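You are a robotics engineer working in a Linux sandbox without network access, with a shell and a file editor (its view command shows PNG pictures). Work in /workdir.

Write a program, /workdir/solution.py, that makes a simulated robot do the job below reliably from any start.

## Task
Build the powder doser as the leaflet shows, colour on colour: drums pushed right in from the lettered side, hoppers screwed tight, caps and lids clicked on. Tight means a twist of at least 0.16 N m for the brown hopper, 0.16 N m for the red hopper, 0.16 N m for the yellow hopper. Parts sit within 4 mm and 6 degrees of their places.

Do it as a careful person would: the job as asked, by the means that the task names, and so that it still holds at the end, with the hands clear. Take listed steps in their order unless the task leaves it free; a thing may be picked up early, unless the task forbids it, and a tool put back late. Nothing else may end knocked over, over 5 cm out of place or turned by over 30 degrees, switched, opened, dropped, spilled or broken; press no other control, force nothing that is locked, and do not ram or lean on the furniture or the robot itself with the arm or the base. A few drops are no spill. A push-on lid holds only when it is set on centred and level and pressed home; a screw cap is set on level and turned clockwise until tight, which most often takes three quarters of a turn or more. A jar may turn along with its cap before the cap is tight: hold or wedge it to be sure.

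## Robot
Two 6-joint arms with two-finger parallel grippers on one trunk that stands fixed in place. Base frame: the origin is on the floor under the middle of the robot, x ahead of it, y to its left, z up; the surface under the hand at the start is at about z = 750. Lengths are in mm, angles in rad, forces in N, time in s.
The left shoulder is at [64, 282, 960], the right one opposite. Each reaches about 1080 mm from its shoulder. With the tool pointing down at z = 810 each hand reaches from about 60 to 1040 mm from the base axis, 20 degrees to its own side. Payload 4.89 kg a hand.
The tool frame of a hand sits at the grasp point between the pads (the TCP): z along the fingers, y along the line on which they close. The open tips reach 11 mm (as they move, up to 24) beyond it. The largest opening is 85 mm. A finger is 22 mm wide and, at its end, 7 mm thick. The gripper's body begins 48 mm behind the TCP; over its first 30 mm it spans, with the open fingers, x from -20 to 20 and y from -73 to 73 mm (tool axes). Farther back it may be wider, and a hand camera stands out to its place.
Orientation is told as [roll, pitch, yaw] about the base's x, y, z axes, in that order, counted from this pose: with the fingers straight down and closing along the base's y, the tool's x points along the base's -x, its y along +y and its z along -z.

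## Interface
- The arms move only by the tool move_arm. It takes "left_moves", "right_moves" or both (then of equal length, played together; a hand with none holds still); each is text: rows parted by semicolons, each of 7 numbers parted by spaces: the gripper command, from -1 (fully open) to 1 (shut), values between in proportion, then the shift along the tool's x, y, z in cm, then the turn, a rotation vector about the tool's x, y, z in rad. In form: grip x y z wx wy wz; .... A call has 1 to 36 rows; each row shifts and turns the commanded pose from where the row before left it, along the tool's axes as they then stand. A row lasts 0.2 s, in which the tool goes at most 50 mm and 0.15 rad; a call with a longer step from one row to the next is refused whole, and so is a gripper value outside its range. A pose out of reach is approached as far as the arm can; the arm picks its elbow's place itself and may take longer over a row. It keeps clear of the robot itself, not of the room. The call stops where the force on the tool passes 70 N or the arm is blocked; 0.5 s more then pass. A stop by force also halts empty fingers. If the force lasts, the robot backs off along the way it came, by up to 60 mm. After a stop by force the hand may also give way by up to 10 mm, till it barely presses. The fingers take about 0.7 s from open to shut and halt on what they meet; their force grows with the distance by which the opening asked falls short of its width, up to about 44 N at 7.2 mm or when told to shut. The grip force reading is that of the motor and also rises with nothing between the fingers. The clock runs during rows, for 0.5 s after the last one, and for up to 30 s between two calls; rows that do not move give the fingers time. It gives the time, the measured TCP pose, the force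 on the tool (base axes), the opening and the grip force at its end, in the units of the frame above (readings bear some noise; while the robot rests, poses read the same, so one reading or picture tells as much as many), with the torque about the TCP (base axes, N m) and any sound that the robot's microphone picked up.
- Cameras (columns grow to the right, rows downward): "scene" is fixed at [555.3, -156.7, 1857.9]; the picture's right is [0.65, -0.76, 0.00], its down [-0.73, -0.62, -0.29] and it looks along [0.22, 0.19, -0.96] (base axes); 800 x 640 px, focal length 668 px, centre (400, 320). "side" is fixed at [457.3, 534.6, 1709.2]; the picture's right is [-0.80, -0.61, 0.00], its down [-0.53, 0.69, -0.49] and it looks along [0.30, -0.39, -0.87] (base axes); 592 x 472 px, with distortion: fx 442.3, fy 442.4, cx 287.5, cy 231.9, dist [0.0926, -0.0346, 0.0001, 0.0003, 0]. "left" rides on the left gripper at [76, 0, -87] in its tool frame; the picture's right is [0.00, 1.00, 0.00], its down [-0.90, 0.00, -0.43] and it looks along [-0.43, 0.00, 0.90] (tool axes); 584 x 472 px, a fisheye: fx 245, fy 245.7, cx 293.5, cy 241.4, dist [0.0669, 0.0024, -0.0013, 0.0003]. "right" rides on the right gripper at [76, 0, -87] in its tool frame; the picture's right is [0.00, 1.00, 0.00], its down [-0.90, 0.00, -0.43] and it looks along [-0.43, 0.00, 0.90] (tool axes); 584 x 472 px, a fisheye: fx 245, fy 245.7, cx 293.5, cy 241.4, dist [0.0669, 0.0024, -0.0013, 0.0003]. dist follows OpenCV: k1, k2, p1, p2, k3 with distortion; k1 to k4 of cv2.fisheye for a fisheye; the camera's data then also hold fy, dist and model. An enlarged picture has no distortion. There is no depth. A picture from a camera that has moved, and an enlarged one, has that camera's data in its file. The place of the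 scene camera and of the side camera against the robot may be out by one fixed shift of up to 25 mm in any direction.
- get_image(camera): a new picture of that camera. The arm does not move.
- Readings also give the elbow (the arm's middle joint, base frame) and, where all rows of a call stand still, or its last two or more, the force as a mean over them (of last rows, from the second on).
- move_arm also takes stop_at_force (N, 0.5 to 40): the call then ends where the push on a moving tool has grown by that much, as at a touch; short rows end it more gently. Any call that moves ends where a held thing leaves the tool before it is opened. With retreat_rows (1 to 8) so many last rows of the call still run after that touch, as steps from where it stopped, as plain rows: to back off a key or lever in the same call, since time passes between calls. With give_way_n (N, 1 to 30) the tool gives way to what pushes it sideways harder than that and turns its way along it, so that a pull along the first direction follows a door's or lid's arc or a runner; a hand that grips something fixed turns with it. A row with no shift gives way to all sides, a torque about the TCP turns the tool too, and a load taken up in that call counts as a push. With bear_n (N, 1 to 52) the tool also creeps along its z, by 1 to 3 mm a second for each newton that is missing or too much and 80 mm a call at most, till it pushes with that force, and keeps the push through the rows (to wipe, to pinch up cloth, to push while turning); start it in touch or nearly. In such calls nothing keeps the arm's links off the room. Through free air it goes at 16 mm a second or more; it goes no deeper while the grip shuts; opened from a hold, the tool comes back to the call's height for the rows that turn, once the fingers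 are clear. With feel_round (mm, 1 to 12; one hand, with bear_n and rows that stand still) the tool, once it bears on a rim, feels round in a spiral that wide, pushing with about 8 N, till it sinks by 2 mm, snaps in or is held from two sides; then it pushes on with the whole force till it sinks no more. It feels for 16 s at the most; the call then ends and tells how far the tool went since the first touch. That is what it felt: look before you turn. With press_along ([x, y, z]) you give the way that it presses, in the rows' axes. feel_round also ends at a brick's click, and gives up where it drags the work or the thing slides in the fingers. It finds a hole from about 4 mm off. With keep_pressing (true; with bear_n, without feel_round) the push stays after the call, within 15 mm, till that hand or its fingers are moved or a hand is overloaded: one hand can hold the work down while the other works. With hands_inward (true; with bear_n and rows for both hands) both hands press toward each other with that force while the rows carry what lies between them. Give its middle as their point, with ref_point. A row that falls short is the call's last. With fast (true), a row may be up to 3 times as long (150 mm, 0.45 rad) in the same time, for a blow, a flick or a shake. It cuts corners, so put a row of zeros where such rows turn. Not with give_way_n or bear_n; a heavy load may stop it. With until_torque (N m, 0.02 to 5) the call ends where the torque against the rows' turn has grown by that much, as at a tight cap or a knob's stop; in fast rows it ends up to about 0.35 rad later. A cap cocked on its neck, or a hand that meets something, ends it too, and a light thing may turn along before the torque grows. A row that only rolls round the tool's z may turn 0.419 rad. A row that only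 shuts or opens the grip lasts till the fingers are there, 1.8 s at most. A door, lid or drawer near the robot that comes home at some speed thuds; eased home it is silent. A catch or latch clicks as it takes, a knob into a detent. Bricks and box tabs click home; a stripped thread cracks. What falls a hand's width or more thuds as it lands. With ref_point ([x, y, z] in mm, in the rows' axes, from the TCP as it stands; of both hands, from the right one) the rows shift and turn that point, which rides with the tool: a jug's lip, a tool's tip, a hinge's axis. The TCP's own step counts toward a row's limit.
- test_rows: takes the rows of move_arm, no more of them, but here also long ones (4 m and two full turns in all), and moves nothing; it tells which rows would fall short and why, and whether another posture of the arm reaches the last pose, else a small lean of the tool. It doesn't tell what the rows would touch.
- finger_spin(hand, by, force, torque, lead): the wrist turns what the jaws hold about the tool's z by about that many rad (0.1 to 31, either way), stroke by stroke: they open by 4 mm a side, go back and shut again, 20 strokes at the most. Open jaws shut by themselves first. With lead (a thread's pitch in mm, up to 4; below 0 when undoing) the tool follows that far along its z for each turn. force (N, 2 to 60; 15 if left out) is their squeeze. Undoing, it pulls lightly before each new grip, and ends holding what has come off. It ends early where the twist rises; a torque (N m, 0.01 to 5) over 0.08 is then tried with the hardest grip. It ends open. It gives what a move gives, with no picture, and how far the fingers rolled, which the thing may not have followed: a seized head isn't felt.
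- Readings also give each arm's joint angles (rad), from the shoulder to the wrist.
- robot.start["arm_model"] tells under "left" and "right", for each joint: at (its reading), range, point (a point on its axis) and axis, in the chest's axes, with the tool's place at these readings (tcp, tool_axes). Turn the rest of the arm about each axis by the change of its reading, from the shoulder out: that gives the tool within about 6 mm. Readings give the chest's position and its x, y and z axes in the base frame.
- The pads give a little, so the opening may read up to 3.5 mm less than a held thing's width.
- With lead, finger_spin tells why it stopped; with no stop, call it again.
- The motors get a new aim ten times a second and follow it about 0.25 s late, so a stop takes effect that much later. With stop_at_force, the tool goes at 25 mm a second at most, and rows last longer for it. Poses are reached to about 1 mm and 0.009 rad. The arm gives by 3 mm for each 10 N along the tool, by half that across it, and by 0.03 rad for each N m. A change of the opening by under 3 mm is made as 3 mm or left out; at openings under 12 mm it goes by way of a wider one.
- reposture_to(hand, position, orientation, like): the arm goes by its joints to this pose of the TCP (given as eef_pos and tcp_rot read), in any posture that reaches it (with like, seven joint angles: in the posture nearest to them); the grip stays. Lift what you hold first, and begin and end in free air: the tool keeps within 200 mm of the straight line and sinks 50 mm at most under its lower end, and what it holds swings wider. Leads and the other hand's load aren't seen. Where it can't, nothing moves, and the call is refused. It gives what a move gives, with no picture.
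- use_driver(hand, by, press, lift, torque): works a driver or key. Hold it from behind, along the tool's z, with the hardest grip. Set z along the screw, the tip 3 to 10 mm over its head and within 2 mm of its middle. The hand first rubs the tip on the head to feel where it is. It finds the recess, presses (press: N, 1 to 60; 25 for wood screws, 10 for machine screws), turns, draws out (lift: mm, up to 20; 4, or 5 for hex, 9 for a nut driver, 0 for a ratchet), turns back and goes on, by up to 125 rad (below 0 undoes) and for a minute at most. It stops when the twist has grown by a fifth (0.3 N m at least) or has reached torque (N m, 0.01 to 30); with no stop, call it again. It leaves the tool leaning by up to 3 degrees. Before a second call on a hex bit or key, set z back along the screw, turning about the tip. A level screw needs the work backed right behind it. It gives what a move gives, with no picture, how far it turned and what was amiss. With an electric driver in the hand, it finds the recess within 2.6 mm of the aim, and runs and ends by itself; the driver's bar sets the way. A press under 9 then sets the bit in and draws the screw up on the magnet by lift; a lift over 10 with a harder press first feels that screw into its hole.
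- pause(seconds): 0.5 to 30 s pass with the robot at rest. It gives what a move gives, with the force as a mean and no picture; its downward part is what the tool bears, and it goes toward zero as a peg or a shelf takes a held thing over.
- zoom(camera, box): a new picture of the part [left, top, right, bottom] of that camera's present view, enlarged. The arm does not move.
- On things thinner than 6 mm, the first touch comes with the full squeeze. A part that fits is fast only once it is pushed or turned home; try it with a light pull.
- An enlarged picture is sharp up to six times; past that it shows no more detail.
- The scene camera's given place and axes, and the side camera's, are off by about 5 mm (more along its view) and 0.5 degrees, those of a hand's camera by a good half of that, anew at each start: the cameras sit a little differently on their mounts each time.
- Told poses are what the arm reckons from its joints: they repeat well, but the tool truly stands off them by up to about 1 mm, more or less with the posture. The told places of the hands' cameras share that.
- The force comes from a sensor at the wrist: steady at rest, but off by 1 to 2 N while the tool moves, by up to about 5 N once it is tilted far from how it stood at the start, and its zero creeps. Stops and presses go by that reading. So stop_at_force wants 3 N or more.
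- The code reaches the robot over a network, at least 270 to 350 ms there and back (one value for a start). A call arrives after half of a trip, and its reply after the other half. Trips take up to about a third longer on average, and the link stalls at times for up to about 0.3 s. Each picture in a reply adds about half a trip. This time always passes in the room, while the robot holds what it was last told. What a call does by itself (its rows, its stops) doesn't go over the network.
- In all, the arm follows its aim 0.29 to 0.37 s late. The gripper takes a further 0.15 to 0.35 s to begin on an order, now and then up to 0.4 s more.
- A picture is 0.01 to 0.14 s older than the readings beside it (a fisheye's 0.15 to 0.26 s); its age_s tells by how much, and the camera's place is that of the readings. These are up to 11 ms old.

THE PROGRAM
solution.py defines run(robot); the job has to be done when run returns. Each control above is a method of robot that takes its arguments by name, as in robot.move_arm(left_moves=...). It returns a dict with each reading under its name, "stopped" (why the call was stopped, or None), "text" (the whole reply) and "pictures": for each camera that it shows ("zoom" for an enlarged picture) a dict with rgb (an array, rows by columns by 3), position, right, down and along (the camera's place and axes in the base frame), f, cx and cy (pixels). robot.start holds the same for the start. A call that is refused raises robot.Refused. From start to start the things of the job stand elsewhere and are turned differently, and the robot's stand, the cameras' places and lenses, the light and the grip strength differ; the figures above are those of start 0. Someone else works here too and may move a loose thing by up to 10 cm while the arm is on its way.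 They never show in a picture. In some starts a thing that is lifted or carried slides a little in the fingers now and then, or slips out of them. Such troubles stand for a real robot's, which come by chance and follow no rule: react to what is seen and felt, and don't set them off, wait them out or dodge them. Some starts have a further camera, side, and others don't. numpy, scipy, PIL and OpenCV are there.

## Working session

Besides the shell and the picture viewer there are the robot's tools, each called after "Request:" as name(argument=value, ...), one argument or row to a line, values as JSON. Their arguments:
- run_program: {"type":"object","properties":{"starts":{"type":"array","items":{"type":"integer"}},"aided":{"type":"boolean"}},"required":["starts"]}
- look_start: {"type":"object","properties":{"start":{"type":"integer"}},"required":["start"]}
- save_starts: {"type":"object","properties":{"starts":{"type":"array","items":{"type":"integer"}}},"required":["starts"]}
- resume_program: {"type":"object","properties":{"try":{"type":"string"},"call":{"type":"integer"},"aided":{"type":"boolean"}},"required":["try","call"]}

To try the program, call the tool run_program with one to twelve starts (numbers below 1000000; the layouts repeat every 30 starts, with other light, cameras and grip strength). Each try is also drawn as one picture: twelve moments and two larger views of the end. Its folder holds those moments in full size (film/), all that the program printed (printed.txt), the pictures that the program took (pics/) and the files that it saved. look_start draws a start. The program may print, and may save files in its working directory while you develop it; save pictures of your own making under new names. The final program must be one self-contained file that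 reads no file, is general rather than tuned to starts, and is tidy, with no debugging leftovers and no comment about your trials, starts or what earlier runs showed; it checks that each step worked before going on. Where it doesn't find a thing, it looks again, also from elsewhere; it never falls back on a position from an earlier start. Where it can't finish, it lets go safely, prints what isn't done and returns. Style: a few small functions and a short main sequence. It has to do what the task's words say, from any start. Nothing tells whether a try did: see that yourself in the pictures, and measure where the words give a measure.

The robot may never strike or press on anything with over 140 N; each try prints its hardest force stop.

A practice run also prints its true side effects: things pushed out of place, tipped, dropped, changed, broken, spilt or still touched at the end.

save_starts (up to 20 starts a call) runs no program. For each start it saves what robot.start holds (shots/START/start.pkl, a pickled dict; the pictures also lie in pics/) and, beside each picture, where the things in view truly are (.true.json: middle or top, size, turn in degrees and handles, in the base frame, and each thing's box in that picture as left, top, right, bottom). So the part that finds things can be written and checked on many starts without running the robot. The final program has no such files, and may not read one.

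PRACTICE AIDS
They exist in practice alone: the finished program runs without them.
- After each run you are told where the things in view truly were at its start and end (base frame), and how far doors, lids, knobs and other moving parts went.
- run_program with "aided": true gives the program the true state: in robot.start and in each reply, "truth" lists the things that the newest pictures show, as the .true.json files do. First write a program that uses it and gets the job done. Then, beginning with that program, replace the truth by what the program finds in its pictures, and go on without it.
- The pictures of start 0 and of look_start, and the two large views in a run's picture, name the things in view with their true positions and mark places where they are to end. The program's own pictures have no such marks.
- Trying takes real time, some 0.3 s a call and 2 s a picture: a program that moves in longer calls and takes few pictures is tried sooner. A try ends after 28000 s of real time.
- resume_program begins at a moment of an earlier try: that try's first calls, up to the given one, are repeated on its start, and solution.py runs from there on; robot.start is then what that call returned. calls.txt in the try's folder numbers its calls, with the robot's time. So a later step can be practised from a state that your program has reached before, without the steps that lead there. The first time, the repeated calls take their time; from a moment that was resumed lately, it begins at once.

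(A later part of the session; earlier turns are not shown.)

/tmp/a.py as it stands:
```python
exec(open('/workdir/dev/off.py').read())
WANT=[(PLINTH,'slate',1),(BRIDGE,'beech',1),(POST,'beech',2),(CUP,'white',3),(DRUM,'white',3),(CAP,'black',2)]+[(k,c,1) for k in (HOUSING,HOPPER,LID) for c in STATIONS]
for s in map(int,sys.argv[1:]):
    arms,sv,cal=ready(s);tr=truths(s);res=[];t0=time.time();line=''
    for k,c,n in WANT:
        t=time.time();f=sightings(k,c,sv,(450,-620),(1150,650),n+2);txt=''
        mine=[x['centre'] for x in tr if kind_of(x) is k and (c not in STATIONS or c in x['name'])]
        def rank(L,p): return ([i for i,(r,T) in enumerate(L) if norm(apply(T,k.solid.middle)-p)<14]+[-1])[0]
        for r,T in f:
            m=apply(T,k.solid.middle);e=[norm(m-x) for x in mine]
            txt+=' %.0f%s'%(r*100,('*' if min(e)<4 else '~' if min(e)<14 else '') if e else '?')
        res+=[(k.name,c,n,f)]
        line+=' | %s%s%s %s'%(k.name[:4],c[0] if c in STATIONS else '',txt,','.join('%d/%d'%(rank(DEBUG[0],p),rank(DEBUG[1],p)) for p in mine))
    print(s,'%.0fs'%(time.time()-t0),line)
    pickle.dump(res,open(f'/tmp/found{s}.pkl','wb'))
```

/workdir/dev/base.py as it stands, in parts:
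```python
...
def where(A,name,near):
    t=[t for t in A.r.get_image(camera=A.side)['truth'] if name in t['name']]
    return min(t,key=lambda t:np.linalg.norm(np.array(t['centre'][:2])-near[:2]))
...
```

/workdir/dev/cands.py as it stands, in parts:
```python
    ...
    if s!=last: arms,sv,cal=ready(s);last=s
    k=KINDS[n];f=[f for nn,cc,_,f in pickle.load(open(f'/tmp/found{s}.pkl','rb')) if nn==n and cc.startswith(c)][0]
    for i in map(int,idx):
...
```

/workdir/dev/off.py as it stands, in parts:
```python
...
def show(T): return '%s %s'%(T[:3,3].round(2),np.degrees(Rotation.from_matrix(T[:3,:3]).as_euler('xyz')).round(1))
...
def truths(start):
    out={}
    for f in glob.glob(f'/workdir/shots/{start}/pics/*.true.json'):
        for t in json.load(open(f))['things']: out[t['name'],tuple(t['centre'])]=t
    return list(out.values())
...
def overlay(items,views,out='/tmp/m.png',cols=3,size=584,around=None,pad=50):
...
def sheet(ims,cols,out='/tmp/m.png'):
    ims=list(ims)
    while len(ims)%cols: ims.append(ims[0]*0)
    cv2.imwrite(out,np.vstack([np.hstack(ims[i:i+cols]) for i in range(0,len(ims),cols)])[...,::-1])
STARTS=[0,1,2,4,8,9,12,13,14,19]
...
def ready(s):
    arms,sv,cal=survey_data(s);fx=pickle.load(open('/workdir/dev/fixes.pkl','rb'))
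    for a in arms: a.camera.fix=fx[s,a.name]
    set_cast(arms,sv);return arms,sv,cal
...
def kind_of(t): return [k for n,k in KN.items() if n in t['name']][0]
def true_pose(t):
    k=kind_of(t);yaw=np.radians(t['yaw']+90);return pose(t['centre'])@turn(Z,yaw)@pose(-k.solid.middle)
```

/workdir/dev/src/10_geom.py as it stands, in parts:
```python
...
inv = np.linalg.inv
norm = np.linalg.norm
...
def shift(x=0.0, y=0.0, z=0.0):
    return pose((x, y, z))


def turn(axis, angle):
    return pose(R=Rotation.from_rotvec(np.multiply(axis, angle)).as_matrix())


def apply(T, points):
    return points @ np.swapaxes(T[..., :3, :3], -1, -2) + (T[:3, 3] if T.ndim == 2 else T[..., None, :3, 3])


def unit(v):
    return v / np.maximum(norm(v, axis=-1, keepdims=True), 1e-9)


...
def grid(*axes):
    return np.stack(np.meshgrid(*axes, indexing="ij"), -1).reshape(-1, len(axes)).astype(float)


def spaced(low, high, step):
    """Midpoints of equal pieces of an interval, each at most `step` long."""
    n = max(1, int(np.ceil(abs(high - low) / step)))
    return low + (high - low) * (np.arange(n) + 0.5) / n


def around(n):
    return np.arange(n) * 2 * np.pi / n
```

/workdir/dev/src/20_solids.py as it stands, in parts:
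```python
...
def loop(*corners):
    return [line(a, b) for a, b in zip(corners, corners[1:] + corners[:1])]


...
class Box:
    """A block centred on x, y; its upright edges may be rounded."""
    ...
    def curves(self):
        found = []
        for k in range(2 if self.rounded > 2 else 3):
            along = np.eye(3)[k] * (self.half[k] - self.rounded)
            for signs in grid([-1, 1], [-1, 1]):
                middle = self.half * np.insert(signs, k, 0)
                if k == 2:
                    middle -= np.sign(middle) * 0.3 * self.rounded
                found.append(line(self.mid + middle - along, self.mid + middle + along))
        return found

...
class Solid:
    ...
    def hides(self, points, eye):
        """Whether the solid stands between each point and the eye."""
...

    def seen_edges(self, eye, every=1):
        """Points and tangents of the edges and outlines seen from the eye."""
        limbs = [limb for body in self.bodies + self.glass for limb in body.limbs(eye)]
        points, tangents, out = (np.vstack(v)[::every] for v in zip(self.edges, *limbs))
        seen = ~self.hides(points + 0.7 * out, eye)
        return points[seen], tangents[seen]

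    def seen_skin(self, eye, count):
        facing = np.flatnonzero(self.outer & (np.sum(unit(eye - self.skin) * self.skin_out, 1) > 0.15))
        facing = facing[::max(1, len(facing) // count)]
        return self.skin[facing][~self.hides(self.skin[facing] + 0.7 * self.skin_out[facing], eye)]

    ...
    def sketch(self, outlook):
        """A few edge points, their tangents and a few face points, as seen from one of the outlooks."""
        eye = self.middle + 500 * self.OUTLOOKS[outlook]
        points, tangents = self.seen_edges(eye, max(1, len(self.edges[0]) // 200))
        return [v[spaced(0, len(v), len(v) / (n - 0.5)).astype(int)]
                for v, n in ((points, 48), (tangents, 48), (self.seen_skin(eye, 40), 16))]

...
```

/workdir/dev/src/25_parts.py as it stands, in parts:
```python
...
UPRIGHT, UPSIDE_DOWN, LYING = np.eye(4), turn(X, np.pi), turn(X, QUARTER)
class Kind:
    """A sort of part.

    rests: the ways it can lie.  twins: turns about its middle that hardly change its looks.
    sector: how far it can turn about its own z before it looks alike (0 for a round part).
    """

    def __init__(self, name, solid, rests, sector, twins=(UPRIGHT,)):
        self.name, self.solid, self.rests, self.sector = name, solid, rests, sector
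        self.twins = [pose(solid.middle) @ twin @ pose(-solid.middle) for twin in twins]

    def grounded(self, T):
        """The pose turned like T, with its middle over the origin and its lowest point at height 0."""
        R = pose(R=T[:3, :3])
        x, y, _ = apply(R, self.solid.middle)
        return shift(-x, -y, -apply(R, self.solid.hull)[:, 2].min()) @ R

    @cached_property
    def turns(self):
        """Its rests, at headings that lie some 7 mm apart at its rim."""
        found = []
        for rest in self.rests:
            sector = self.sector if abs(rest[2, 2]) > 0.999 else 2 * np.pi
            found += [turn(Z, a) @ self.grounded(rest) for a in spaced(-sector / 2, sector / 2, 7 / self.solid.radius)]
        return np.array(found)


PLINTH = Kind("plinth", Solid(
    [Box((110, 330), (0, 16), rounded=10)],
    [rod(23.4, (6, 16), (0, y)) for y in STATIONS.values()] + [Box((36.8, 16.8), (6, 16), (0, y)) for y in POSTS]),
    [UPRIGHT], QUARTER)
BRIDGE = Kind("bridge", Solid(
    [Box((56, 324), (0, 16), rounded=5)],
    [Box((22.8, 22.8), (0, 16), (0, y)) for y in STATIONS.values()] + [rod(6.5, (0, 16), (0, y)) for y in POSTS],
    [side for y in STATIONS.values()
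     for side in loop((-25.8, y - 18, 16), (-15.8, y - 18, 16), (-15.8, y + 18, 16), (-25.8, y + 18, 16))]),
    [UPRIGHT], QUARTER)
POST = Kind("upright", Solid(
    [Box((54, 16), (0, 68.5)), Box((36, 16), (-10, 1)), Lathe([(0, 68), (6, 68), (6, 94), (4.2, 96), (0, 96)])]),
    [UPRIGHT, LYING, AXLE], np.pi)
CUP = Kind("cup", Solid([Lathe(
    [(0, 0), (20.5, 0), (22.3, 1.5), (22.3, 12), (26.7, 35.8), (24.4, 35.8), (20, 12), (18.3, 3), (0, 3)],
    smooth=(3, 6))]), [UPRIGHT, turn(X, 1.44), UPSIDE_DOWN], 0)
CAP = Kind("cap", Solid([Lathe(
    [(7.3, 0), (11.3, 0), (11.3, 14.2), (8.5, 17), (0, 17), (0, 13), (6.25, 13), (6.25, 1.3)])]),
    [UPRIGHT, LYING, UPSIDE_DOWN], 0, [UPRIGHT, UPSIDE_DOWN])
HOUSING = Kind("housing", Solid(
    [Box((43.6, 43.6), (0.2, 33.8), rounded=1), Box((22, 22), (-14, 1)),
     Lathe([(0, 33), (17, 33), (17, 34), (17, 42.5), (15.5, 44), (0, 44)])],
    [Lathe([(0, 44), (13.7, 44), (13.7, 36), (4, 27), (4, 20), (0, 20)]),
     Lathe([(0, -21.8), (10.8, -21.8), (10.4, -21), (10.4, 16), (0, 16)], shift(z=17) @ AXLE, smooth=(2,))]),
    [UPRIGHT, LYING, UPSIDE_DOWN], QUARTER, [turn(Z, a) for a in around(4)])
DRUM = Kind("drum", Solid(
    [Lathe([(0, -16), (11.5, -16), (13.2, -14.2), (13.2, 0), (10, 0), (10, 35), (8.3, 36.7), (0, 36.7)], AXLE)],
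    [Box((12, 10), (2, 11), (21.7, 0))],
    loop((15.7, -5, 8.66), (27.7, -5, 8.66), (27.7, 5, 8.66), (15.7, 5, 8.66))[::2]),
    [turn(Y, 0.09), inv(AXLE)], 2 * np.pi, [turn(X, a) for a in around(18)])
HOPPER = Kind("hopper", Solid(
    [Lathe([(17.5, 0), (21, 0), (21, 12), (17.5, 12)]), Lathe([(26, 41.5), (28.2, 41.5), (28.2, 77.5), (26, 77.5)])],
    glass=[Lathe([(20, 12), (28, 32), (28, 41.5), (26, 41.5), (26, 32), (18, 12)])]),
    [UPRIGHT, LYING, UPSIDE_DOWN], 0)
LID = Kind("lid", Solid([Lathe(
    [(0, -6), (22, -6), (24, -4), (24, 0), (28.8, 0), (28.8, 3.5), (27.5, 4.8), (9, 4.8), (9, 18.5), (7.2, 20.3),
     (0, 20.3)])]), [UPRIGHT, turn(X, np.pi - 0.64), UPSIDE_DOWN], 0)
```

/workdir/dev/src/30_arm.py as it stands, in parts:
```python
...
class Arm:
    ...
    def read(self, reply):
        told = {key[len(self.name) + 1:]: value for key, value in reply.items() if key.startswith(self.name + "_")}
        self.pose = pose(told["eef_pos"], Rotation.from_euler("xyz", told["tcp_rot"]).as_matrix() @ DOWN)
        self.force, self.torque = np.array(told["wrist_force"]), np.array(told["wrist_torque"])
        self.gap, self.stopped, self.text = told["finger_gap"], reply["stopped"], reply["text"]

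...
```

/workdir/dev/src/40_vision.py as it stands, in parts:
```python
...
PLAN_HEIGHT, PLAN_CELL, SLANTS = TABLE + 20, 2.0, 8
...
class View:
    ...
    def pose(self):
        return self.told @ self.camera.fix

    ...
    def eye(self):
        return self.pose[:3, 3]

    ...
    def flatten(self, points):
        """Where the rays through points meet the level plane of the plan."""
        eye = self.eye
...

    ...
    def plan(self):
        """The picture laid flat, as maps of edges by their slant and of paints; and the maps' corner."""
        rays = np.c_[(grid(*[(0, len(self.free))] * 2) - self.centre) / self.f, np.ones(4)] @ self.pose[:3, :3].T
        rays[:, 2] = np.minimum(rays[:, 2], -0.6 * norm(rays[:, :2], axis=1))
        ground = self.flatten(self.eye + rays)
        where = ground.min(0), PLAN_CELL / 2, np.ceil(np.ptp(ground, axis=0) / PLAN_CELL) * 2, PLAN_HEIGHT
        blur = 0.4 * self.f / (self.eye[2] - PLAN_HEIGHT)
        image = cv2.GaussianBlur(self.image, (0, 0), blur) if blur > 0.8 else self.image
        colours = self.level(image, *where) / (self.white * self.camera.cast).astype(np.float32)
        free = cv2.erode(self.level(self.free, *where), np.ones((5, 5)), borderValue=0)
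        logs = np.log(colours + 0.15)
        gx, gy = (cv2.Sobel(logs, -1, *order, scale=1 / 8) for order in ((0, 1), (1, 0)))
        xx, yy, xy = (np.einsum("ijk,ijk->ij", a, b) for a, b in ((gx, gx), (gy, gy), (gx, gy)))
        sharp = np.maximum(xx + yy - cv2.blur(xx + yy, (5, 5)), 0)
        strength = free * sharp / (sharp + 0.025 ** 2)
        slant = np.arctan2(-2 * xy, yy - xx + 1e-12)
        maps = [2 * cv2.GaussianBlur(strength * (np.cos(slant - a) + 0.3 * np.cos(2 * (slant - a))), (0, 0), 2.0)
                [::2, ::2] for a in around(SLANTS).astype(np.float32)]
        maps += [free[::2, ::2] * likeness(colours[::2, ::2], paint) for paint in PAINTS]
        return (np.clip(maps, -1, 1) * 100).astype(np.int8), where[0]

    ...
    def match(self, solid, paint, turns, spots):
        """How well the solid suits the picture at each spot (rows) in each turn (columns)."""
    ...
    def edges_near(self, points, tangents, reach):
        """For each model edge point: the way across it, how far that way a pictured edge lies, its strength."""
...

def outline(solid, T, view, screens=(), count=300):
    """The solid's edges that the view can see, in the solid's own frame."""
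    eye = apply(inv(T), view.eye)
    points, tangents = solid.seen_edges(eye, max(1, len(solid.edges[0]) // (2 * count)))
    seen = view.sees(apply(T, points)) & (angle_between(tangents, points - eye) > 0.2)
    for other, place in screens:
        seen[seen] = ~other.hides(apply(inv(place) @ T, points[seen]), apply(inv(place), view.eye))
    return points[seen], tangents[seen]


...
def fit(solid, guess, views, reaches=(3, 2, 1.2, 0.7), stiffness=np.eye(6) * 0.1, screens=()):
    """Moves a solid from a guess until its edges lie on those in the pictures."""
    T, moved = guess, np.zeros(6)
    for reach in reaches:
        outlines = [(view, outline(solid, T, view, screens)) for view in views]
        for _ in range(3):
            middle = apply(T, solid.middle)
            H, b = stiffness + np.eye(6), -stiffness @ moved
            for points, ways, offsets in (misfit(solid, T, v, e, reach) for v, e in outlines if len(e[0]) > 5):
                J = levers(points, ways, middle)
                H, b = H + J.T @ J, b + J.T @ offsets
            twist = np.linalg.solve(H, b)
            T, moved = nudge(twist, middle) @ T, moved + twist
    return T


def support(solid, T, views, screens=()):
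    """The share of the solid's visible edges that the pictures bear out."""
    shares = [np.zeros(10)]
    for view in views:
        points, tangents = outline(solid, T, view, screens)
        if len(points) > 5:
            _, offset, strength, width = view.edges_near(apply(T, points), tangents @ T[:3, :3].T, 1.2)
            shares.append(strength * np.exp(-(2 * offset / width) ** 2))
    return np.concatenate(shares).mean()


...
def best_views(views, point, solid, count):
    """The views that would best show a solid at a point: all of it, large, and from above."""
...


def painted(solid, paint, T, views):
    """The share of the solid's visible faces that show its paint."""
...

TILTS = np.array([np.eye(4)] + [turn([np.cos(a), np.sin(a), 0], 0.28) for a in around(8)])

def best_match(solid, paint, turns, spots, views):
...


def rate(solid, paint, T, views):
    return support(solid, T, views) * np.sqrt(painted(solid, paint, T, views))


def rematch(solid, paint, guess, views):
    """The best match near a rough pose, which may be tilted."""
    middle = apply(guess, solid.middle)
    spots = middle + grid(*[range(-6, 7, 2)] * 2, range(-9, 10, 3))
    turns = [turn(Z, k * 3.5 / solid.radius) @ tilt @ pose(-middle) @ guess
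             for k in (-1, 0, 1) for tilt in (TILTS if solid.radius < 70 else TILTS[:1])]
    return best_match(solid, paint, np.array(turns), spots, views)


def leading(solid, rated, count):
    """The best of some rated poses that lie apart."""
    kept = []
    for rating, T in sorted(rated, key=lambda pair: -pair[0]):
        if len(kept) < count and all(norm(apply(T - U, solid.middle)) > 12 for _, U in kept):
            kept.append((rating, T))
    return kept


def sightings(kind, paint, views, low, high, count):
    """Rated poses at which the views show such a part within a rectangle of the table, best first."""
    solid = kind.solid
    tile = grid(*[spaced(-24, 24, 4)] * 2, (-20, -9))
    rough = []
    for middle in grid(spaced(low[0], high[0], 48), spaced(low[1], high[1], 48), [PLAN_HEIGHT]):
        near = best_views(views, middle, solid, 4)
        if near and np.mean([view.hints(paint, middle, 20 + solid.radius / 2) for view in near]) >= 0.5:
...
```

View /tmp/m.png

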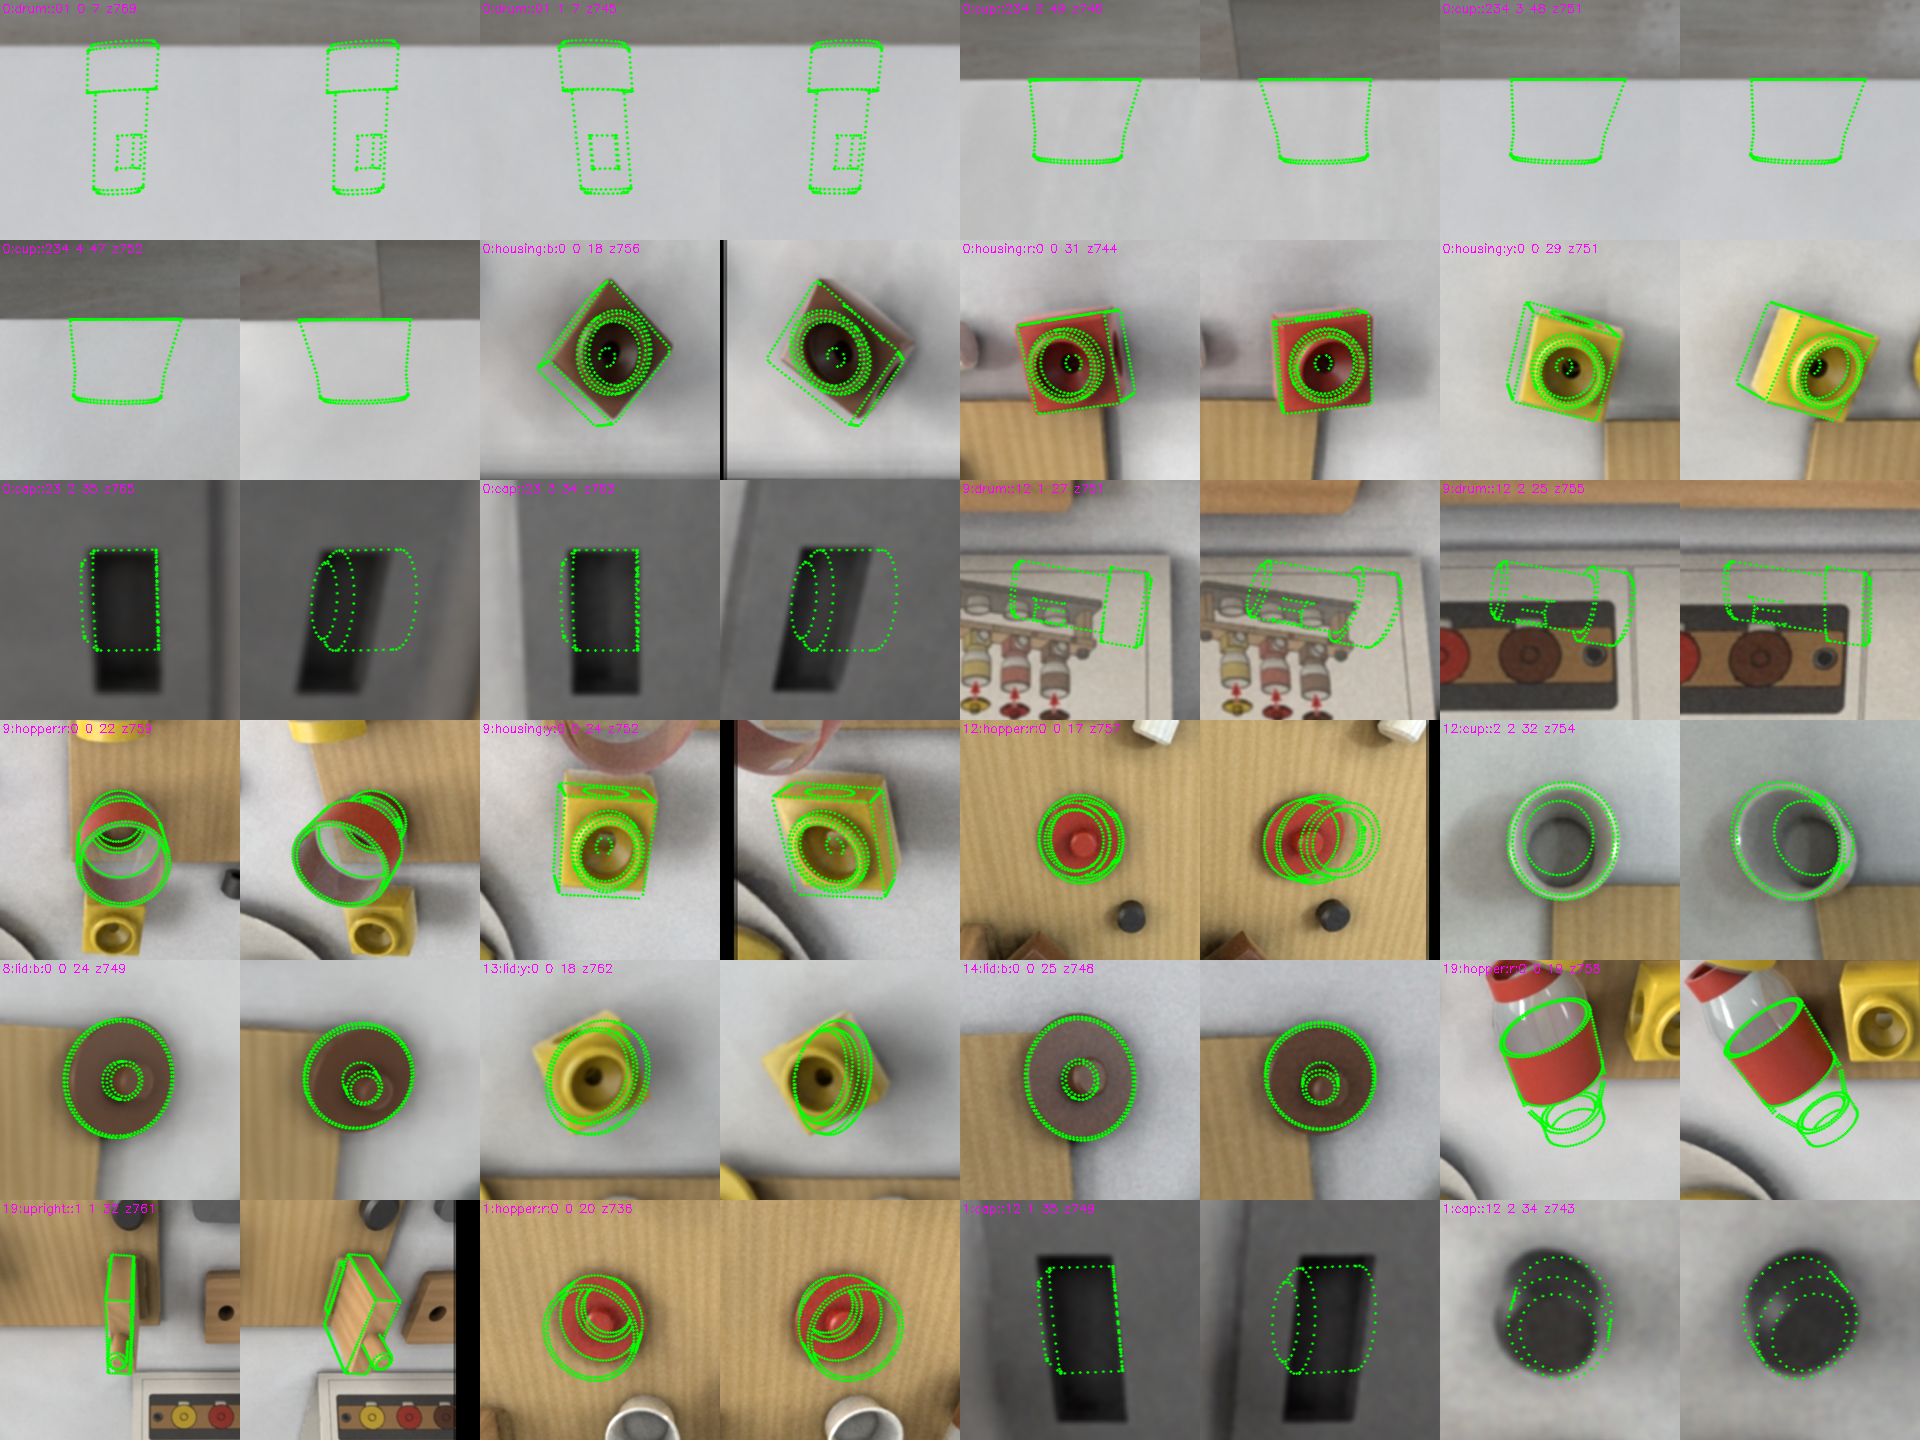

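```bash
cd /workdir; python3 - <<'EOF'
p='dev/src/20_solids.py';s=open(p).read()
a=s.index('    def seen_edges');b=s.index('    def seen_skin')
s=s[:a]+'''    def seen_edges(self, eye, grain=1.0):
        """Points and tangents of the edges and outlines seen from the eye, one to each grain of the picture."""
        limbs = [limb for body in self.bodies + self.glass for limb in body.limbs(eye)]
        points, tangents, out = (np.vstack(v) for v in zip(*limbs, self.edges))
        rays = unit(eye - points)
        front = np.flatnonzero(np.sum(rays * out, 1) > -0.85)
        seen = front[~self.hides(points[front] + 0.7 * out[front], eye)]
        flat = rays[seen] @ np.linalg.svd([eye - self.middle])[2][1:].T * norm(eye - self.middle)
        seen = seen[np.sort(np.unique(np.floor(flat / grain) @ [1e4, 1], return_index=True)[1])]
        return points[seen], tangents[seen]

'''+s[b:]
s=s.replace("self.seen_edges(eye, max(1, len(self.edges[0]) // 200))","self.seen_edges(eye, 4.0)")
open(p,'w').write(s)
p='dev/src/40_vision.py';s=open(p).read()
s=s.replace('''def outline(solid, T, view, screens=(), count=300):''','''def outline(solid, T, view, screens=()):''')
s=s.replace("solid.seen_edges(eye, max(1, len(solid.edges[0]) // (2 * count)))","solid.seen_edges(eye, 3 * norm(eye - solid.middle) / view.f)")
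a=s.index('def rematch');b=s.index('def leading')
s=s[:a]+'''def rematch(solid, paint, guess, views):
    """The best match near a rough pose."""
    middle = apply(guess, solid.middle)
    spots = middle + grid(*[range(-6, 7, 2)] * 2, range(-9, 10, 3))
    turns = [turn(Z, k * 3 / solid.radius) @ pose(-middle) @ guess for k in (-1, 0, 1)]
    return best_match(solid, paint, np.array(turns), spots, views)


def polish(kind, paint, guess, views):
    """The best rated pose near a guess, with tilts and the part's twins tried as well."""
    solid = kind.solid

    def settled(starts, count):
        matches = sorted((rematch(solid, paint, T, views) for T in starts), key=lambda pair: -pair[0])
        fits = [fit(solid, T, views, (3, 1.5, 0.8)) for _, T in matches[:count]]
        return [(rate(solid, paint, T, views), T) for T in fits]

    found = settled([guess @ twin for twin in kind.twins], 2)
    if solid.radius < 70:
        middle = pose(apply(guess, solid.middle))
        found += settled(middle @ TILTS @ inv(middle) @ leading(solid, found, 1)[0][1], 2)
    return leading(solid, found, 1)[0]


'''+s[b:]
s=s.replace("TILTS = np.array([np.eye(4)] + [turn([np.cos(a), np.sin(a), 0], 0.28) for a in around(8)])","TILTS = np.array([turn([np.cos(a), np.sin(a), 0], 0.28) for a in around(8)])")
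s=s.replace('''    found = []
    for _, T in leading(solid, finer, count):
        near = best_views(views, apply(T, solid.middle), solid, 5)
        T = fit(solid, T, near)
        found.append((rate(solid, paint, T, near), T))
''','''    found = [polish(kind, paint, T, best_views(views, apply(T, solid.middle), solid, 4))
             for _, T in leading(solid, finer, count)]
''')
s=s.replace("        for _ in range(3):\n            middle = apply(T, solid.middle)\n            H, b = stiffness","        for _ in range(2):\n            middle = apply(T, solid.middle)\n            H, b = stiffness")
open(p,'w').write(s)
p='dev/src/25_parts.py';s=open(p).read()
s=s.replace("[pose(solid.middle) @ twin @ pose(-solid.middle) for twin in twins]","twins").replace("turns about its middle that","motions that")
s=s.replace("0, [UPRIGHT, UPSIDE_DOWN])","0, [UPRIGHT, shift(z=17) @ UPSIDE_DOWN])")
s=s.replace("(18, 12)])]),\n    [UPRIGHT, LYING, UPSIDE_DOWN], 0)","(18, 12)])]),\n    [UPRIGHT, LYING, UPSIDE_DOWN], 0, [UPRIGHT, shift(z=119) @ UPSIDE_DOWN])")
open(p,'w').write(s)
EOF
export OMP_NUM_THREADS=1 OPENBLAS_NUM_THREADS=1; sed -i 's/(450,-620)/(440,-620)/' /tmp/a.py; cp /tmp/a.py dev/t_find.py; python3 /tmp/a.py 12 1 2 4 8 > /tmp/o1 2>&1 & python3 /tmp/a.py 0 9 13 14 19 > /tmp/o2 2>&1; wait; cat /tmp/o1 /tmp/o2
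```

```text
12 28s  | plin 63* 39 36 0/0 | brid 63* 43 38 0/0 | upri 47* 36* 19 17 5/0,-1/3 | cup 52* 52* 51* 28 23 1/1,2/2,0/0 | drum 63* 35* 31 25~ 22 1/0,-1/-1,3/1 | cap 45* 43* 28 23 7/1,0/0 | housb 30* 20 16 0/0 | housr 38* 20 0/0 | housy 44* 21 16 0/0 | hoppb 39* 16 -1/0 | hoppr 37? 18? 14?  | hoppy 44? 17?  | lidb 46? 20? 19?  | lidr 51? 22? 21?  | lidy 56? 21? 
1 27s  | plin 64* 36 34 0/0 | brid 60* 46 39 0/0 | upri 58* 58* 31 17 2/1,0/0 | cup 60* 54* 53* 29 28 2/2,1/1,0/0 | drum 72* 42 41 35* 34* 6/4,0/0,13/1 | cap 50* 49* 34 33 0/0,1/1 | housb 26~ 21 20 0/0 | housr 45* 21 14 0/0 | housy 55* 21 13 0/0 | hoppb 18 17 16 2/3 | hoppr 25? 19? 16?  | hoppy 37? 23? 19?  | lidb 54? 22? 18?  | lidr 55? 23?  | lidy 64? 25? 21? 
2 29s  | plin 69* 40 39 0/0 | brid 64* 43 43 0/0 | upri 53* 51* 18 17 1/0,2/1 | cup 60* 56* 44* 25 25 0/1,2/2,1/0 | drum 66* 21 13 11 11 27/-1,30/-1,7/0 | cap 48* 46* 32 30 1/2,0/0 | housb 42* 25 16 0/0 | housr 28~ 19 0/0 | housy 41* 0/0 | hoppb 39* 16 1/0 | hoppr 35? 18? 14?  | hoppy 41? 15?  | lidb 51? 20? 16?  | lidr 53? 22? 21?  | lidy 54? 22? 20? 
4 27s  | plin 62* 30 29 0/0 | brid 56* 45 0/0 | upri 54* 53* 23 22 0/1,2/0 | cup 63* 63* 52* 26 23 0/0,2/2,1/1 | drum 74* 73* 37 35 11 14/0,13/1,24/-1 | cap 59* 48* 30 21 1/2,0/0 | housb 25* 21 18 0/0 | housr 38* 19 0/0 | housy 52* 18 13 0/0 | hoppb 41* 18 10 4/0 | hoppr 18? 15? 13?  | hoppy 42? 17?  | lidb 51? 19? 9?  | lidr 53? 24? 24?  | lidy 61? 24? 24? 
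8 29s  | plin 68* 40 36 0/0 | brid 62* 43 28 2/0 | upri 57* 50* 24 21 0/0,2/1 | cup 58* 58* 57* 22 0/0,2/1,1/2 | drum 71* 35* 29~ 28 25 1/2,12/0,0/1 | cap 50* 49* 31 28 1/0,0/1 | housb 37* 15 14 0/0 | housr 44* 19 0/0 | housy 54* 21 18 0/0 | hoppb 41* 12 0/0 | hoppr 37? 16? 15?  | hoppy 19? 18? 17?  | lidb 46? 19?  | lidr 53? 22?  | lidy 58? 24? 21? 
0 28s  | plin 55* 36 29 0/0 | brid 47* 37 26 0/0 | upri 51* 50* 27 19 0/1,1/0 | cup 51* 48* 24 23 23 0/0,28/-1,1/1 | drum 61* 37 34* 32 10 24/-1,5/0,12/3 | cap 45* 45* 35 28 0/0,5/2 | housb 32* 23 18 0/0 | housr 33* 20 16 0/0 | housy 46* 20 18 0/0 | hoppb 37* 15 2/0 | hoppr 26? 16? 14?  | hoppy 19? 15?  | lidb 48? 18? 17?  | lidr 48? 24? 18?  | lidy 59? 23? 14? 
9 28s  | plin 65* 40 40 0/0 | brid 58* 43 0/0 | upri 55* 48* 25 23 1/1,0/0 | cup 60* 59* 57* 25 24 1/1,0/0,2/2 | drum 67* 59* 25 23 21 2/0,8/1,24/-1 | cap 55* 32* 31 28 0/0,1/1 | housb 42* 26 21 0/0 | housr 32* 19 19 0/0 | housy 40* 20 16 0/0 | hoppb 20 18 16 5/5 | hoppr 22? 17? 17?  | hoppy 36? 15?  | lidb 56? 22? 21?  | lidr 52? 21? 19?  | lidy 54? 23? 17? 
13 29s  | plin 64* 38 38 0/0 | brid 57* 36 30 1/0 | upri 54* 48* 22 19 0/0,1/1 | cup 58* 56* 52* 23 22 0/2,2/0,1/1 | drum 67* 57* 31 26 21 7/0,3/1,20/-1 | cap 50* 25 24 24 0/0,5/4 | housb 40* 18 15 0/0 | housr 44* 17 9 0/0 | housy 37* 12 9 0/0 | hoppb 39* 16 1/0 | hoppr 23? 16?  | hoppy 26? 14? 9?  | lidb 51? 20? 19?  | lidr 52? 20? 16?  | lidy 21? 20? 15? 
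14 28s  | plin 66* 39 37 0/0 | brid 63* 44 40 0/0 | upri 55* 51* 26 23 3/1,0/0 | cup 59* 55* 54* 26 21 0/0,2/2,1/1 | drum 73* 64* 34* 24 15 5/0,3/1,8/2 | cap 47* 42* 27 26 0/0,3/2 | housb 24~ 16 14 0/0 | housr 43* 21 13 0/0 | housy 44* 19 0/0 | hoppb 40* 17 12 1/0 | hoppr 37? 19? 15?  | hoppy 44? 15? 14?  | lidb 30? 22? 18?  | lidr 55? 21? 12?  | lidy 55? 20? 17? 
19 29s  | plin 60* 25 24 0/0 | brid 57* 44 0/0 | upri 51* 47* 21 2/0,1/1 | cup 57* 50* 45* 25 25 1/1,2/0,0/2 | drum 36 22 20 11 10 -1/-1,24/-1,42/-1 | cap 48* 44* 32 26 0/0,1/1 | housb 36* 19 17 0/0 | housr 26~ 16 12 0/0 | housy 52* 17 14 0/0 | hoppb 36* 15 15 1/0 | hoppr 15? 15? 12?  | hoppy 35? 20? 18?  | lidb 48? 19? 15?  | lidr 51? 21?  | lidy 60? 25? 24? 
```

```bash
cd /workdir; cat > /tmp/b.py <<'EOF'
exec(open('/workdir/dev/off.py').read())
ims=[]
for s in (19,2):
    arms,sv,cal=ready(s);k=DRUM
    sightings(k,'white',sv,(440,-620),(1150,650),1)
    print([(round(r,2),apply(T,k.solid.middle).round().tolist()) for r,T in DEBUG[0][:8]])
    for t in truths(s):
        if kind_of(t) is not k: continue
        T=true_pose(t);p=apply(T,k.solid.middle);vs=best_views(sv,p,k.solid,4)
        T=max((fit(k.solid,T@turn(Y,b)@tw,vs,(5,3,2,1)) for b in (0,.3,-.3) for tw in k.twins[::3]),key=lambda T:rate(k.solid,'white',T,vs))
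        print(t['centre'],t['tilt'],show(T),round(rate(k.solid,'white',T,vs),2),[np.ravel(v.match(k.solid,'white',np.array([pose(-p)@T]),p[None])).round(2).tolist() for v in vs],round(best_match(k.solid,'white',k.turns,grid(*[spaced(-24, 24, 4)] * 2, (750,761))+[p[0],p[1],0],vs)[0],2))
        ims+=overlay([(k.solid,T)],vs[:1],None,size=240,around=p,pad=50)
        m,c=vs[0].plan;i,j=((vs[0].flatten(p)-c)/2).astype(int)
        for L in (0,2,4,6): ims.append(np.dstack([cv2.resize(np.clip(m[L,max(i-25,0):i+25,max(j-25,0):j+25].astype(int)+100,0,255).astype(np.uint8),(240,240),interpolation=0)]*3))
sheet(ims,5)
EOF
python3 /tmp/b.py
```

```text
[(np.float64(0.5), [478.0, 1.0, 773.0]), (np.float64(0.46), [478.0, 84.0, 773.0]), (np.float64(0.45), [478.0, 91.0, 762.0]), (np.float64(0.43), [478.0, -54.0, 773.0]), (np.float64(0.4), [478.0, 146.0, 773.0]), (np.float64(0.38), [478.0, 275.0, 762.0]), (np.float64(0.38), [478.0, 228.0, 762.0]), (np.float64(0.37), [1046.0, -226.0, 762.0])]
[760.0, 222.0, 772.0] 5 [765.79 214.92 773.14] [179.9   4.6 121.8] 0.59 [[0.59, 0.76], [0.61, 0.84], [0.59, 0.93], [0.58, 0.73]] 0.32
[678.0, -271.0, 762.0] 5 [ 674.91 -279.9   762.47] [-119.     5.1   70.7] 0.66 [[0.59, 0.93], [0.59, 0.92], [0.43, 0.83], [0.47, 0.82]] 0.28
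[679.0, -360.0, 762.0] 5 [ 677.8  -369.81  762.31] [-180.     5.2   80.3] 0.69 [[0.6, 0.93], [0.55, 0.85], [0.64, 0.91], [0.55, 0.91]] 0.27
[(np.float64(0.5), [478.0, -50.0, 762.0]), (np.float64(0.47), [478.0, 29.0, 762.0]), (np.float64(0.46), [478.0, 80.0, 773.0]), (np.float64(0.46), [478.0, 87.0, 762.0]), (np.float64(0.42), [478.0, -101.0, 762.0]), (np.float64(0.41), [478.0, 146.0, 762.0]), (np.float64(0.38), [478.0, -253.0, 762.0]), (np.float64(0.38), [678.0, -367.0, 762.0])]
[751.0, 273.0, 776.0] 0 [741.26 272.51 775.84] [179.9  -1.   -3. ] 0.71 [[0.6, 0.83], [0.62, 0.8], [0.69, 0.87], [0.62, 0.86]] 0.29
[653.0, -316.0, 762.0] 122 [ 653.85 -308.36  759.99] [-179.6  -10.8  -90.5] 0.37 [[0.44, 0.92], [0.48, 0.95], [0.46, 0.92], [0.45, 0.94]] 0.28
[679.0, -365.0, 762.0] 175 [ 671.75 -373.67  761.56] [119.9  -7.3  47.6] 0.41 [[0.48, 0.96], [0.41, 0.81], [0.41, 0.94], [0.4, 0.94]] 0.38
```

View /tmp/m.png

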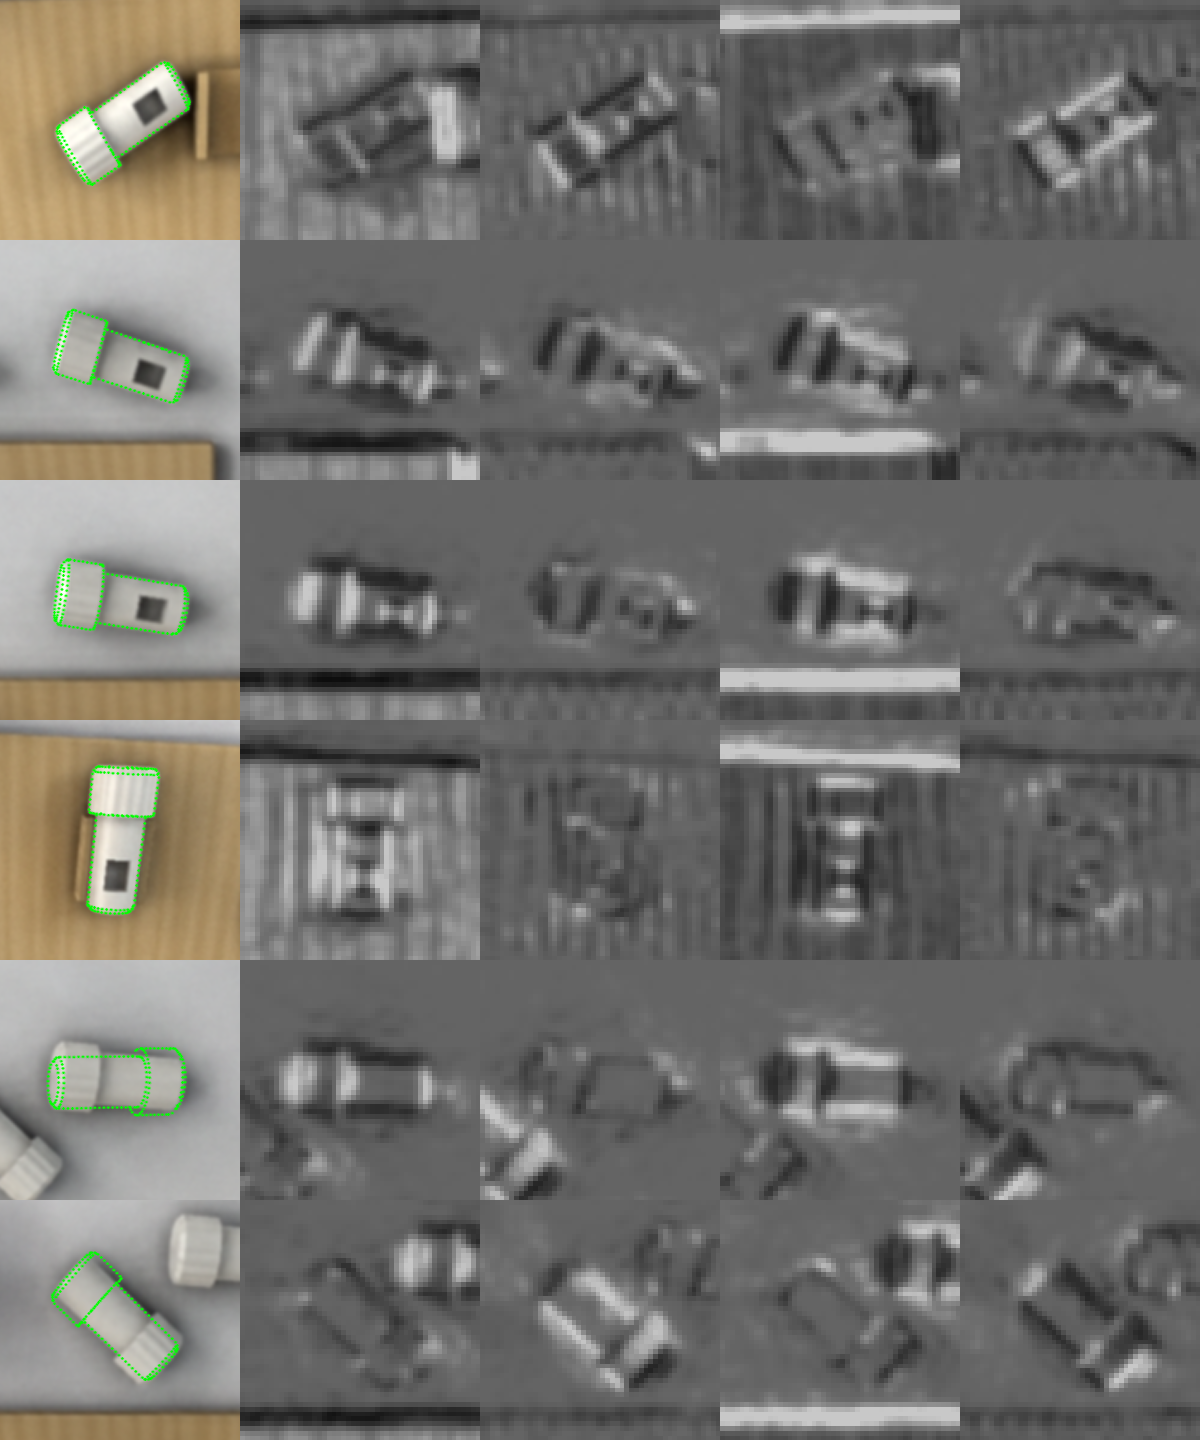

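```bash
cd /workdir; python3 - <<'EOF'
p='dev/src/25_parts.py';s=open(p).read()
s=s.replace('''    [Box((12, 10), (2, 11), (21.7, 0))],
    loop((15.7, -5, 8.66), (27.7, -5, 8.66), (27.7, 5, 8.66), (15.7, 5, 8.66))[::2]),''','''    marks=loop(*[(x, side * y, np.sqrt(100 - y * y)) for x, side in ((15.7, 1), (27.7, -1)) for y in (-5, 0, 5)])),''')
open(p,'w').write(s)
p='dev/src/40_vision.py';s=open(p).read()
s=s.replace('''        return (np.clip(maps, -1, 1) * 100).astype(np.int8), where[0]''','''        return np.pad((np.clip(maps, -1, 1) * 100).astype(np.int8), [(0, 0), (1, 1), (1, 1)]), where[0] - PLAN_CELL''')
s=s.replace('''    """The share of the solid's visible edges that the pictures bear out."""''','''    """How well the pictures bear out each of the solid's visible edge points, from 0 to 1."""''')
s=s.replace('''np.exp(-(2 * offset / width) ** 2))
    return np.concatenate(shares).mean()''','''np.exp(-(2 * offset / width) ** 2))
    return np.concatenate(shares)''')
s=s.replace('''    return support(solid, T, views) * np.sqrt(painted(solid, paint, T, views))''','''    return support(solid, T, views).mean() * np.sqrt(painted(solid, paint, T, views))


def merit(solid, paint, T, views):
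    """Like the rating, but it gains by explaining more of the pictures."""
    shares = support(solid, T, views)
    return shares.sum() * np.sqrt(painted(solid, paint, T, views) / len(shares))''')
s=s.replace("return [(rate(solid, paint, T, views), T) for T in fits]","return [(merit(solid, paint, T, views), T) for T in fits]")
s=s.replace("    return leading(solid, found, 1)[0]\n","    T = leading(solid, found, 1)[0][1]\n    return rate(solid, paint, T, views), T\n")
open(p,'w').write(s)
EOF
cat > /tmp/b.py <<'EOF'
exec(open('/workdir/dev/off.py').read())
from collections import defaultdict
KINDS={k.name:k for k in (PLINTH,BRIDGE,POST,CUP,CAP,HOUSING,DRUM,HOPPER,LID)}
S=defaultdict(list)
for s in STARTS[:7]:
    arms,sv,cal=ready(s)
    for n,c,cnt,f in pickle.load(open(f'/tmp/found{s}.pkl','rb')):
        k=KINDS[n];M=k.solid
        if k in (PLINTH,BRIDGE): continue
        for r,T in f[:cnt]:
            if r<{'housing':.36,'hopper':.34}.get(n,.45): continue
            vs=best_views(sv,apply(T,M.middle),M,4)
            if k is DRUM: T=polish(k,c,T,vs)[1]
            for v in vs:
                p,t,o=M.edges;seen=~M.hides(p+.7*o,apply(inv(T),v.eye))
                _,off,st,w=v.edges_near(apply(T,p[seen]),t[seen]@T[:3,:3].T,1.2)
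                for cid,val in zip(M.curve_id[seen],st*np.exp(-(2*off/w)**2)): S[n,cid].append(val)
for (n,cid),v in sorted(S.items()):
    M=KINDS[n].solid;p=M.edges[0][M.curve_id==cid]
    if len(v)>300: print(n,p.mean(0).round(1),'r%.1f'%norm(p-p.mean(0),axis=1).max(),len(v),'%.2f'%np.mean(v),end=' | ')
EOF
python3 /tmp/b.py
```

```text
cap [-0.  0.  0.] r11.3 784 0.75 | cap [-0.   0.  14.2] r11.3 1440 0.78 | cap [-0. -0. 17.] r8.5 1080 0.51 | cup [-0.   0.   1.5] r22.3 2022 0.70 | cup [-0.  -0.  35.8] r26.7 6384 0.69 | cup [-0.   0.  35.8] r24.4 5852 0.65 | cup [-0. -0.  3.] r18.3 3024 0.56 | drum [-16.  -0.  -0.] r11.5 1069 0.64 | drum [-14.2   0.   -0. ] r13.2 940 0.60 | drum [-0.  0.  0.] r13.2 949 0.72 | drum [-0.  0.  0.] r10.0 314 0.51 | drum [35.  0.  0.] r10.0 700 0.48 | drum [36.7 -0.   0. ] r8.3 677 0.68 | hopper [-0.  0.  0.] r17.5 1465 0.42 | hopper [-0.  0.  0.] r21.0 2521 0.47 | hopper [-0.  0. 12.] r21.0 2619 0.54 | hopper [-0.  0. 12.] r17.5 1643 0.52 | hopper [-0.   0.  41.5] r26.0 2432 0.36 | hopper [-0.  -0.  41.5] r28.2 3521 0.53 | hopper [-0.  -0.  77.5] r28.2 3354 0.66 | hopper [-0.   0.  77.5] r26.0 1962 0.48 | housing [  0.  -21.8   0.2] r19.8 386 0.61 | housing [  0.  -21.8  33.8] r19.8 1149 0.67 | housing [ 0.  21.8  0.2] r19.8 673 0.52 | housing [ 0.  21.8 33.8] r19.8 1155 0.60 | housing [-21.8   0.   33.8] r19.8 1131 0.76 | housing [21.8  0.   0.2] r19.8 843 0.63 | housing [21.8  0.  33.8] r19.8 1176 0.61 | housing [-21.5 -21.5  17. ] r14.8 422 0.63 | housing [-21.5  21.5  17. ] r14.8 577 0.54 | housing [ 21.5 -21.5  17. ] r14.8 727 0.62 | housing [21.5 21.5 17. ] r14.8 818 0.51 | housing [-0.  0. 34.] r17.0 1621 0.50 | housing [-0.   0.  42.5] r17.0 3024 0.66 | housing [-0.  0. 44.] r15.5 2744 0.36 | housing [ 0. -0. 44.] r13.7 2464 0.73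 | housing [ 0. -0. 36.] r13.7 1395 0.52 | housing [-0.4  0.  27. ] r4.3 504 0.52 | housing [-21.8   0.   17. ] r10.8 446 0.72 | lid [-0. -0.  0.] r28.8 4012 0.71 | lid [-0.  -0.   3.5] r28.8 7644 0.75 | lid [-0.   0.   4.8] r27.5 7308 0.38 | lid [-0.   0.   4.8] r9.0 1356 0.64 | lid [-0.   0.  18.5] r9.0 2436 0.74 | lid [ 0.   0.  20.3] r7.2 1932 0.48 | upright [ 0. -8.  0.] r26.0 739 0.82 | upright [ 0.  -8.  68.5] r26.0 1178 0.48 | upright [0. 8. 0.] r26.0 628 0.68 | upright [ 0.   8.  68.5] r26.0 1171 0.62 | upright [-27.   0.   0.] r7.0 416 0.44 | upright [-27.    0.   68.5] r7.0 416 0.77 | upright [27.   0.  68.5] r7.0 368 0.81 | upright [-27.   -8.   34.2] r33.3 1820 0.55 | upright [-27.    8.   34.2] r33.3 1820 0.61 | upright [27.  -8.  34.2] r33.3 961 0.62 | upright [27.   8.  34.2] r33.3 824 0.78 | upright [  0.  -8. -10.] r17.0 486 0.42 | upright [ 0. -8.  1.] r17.0 488 0.76 | upright [  0.   8. -10.] r17.0 414 0.34 | upright [0. 8. 1.] r17.0 414 0.62 | upright [-0. -0. 94.] r6.0 988 0.55 | upright [ 0. -0. 96.] r4.2 728 0.57 | 
```

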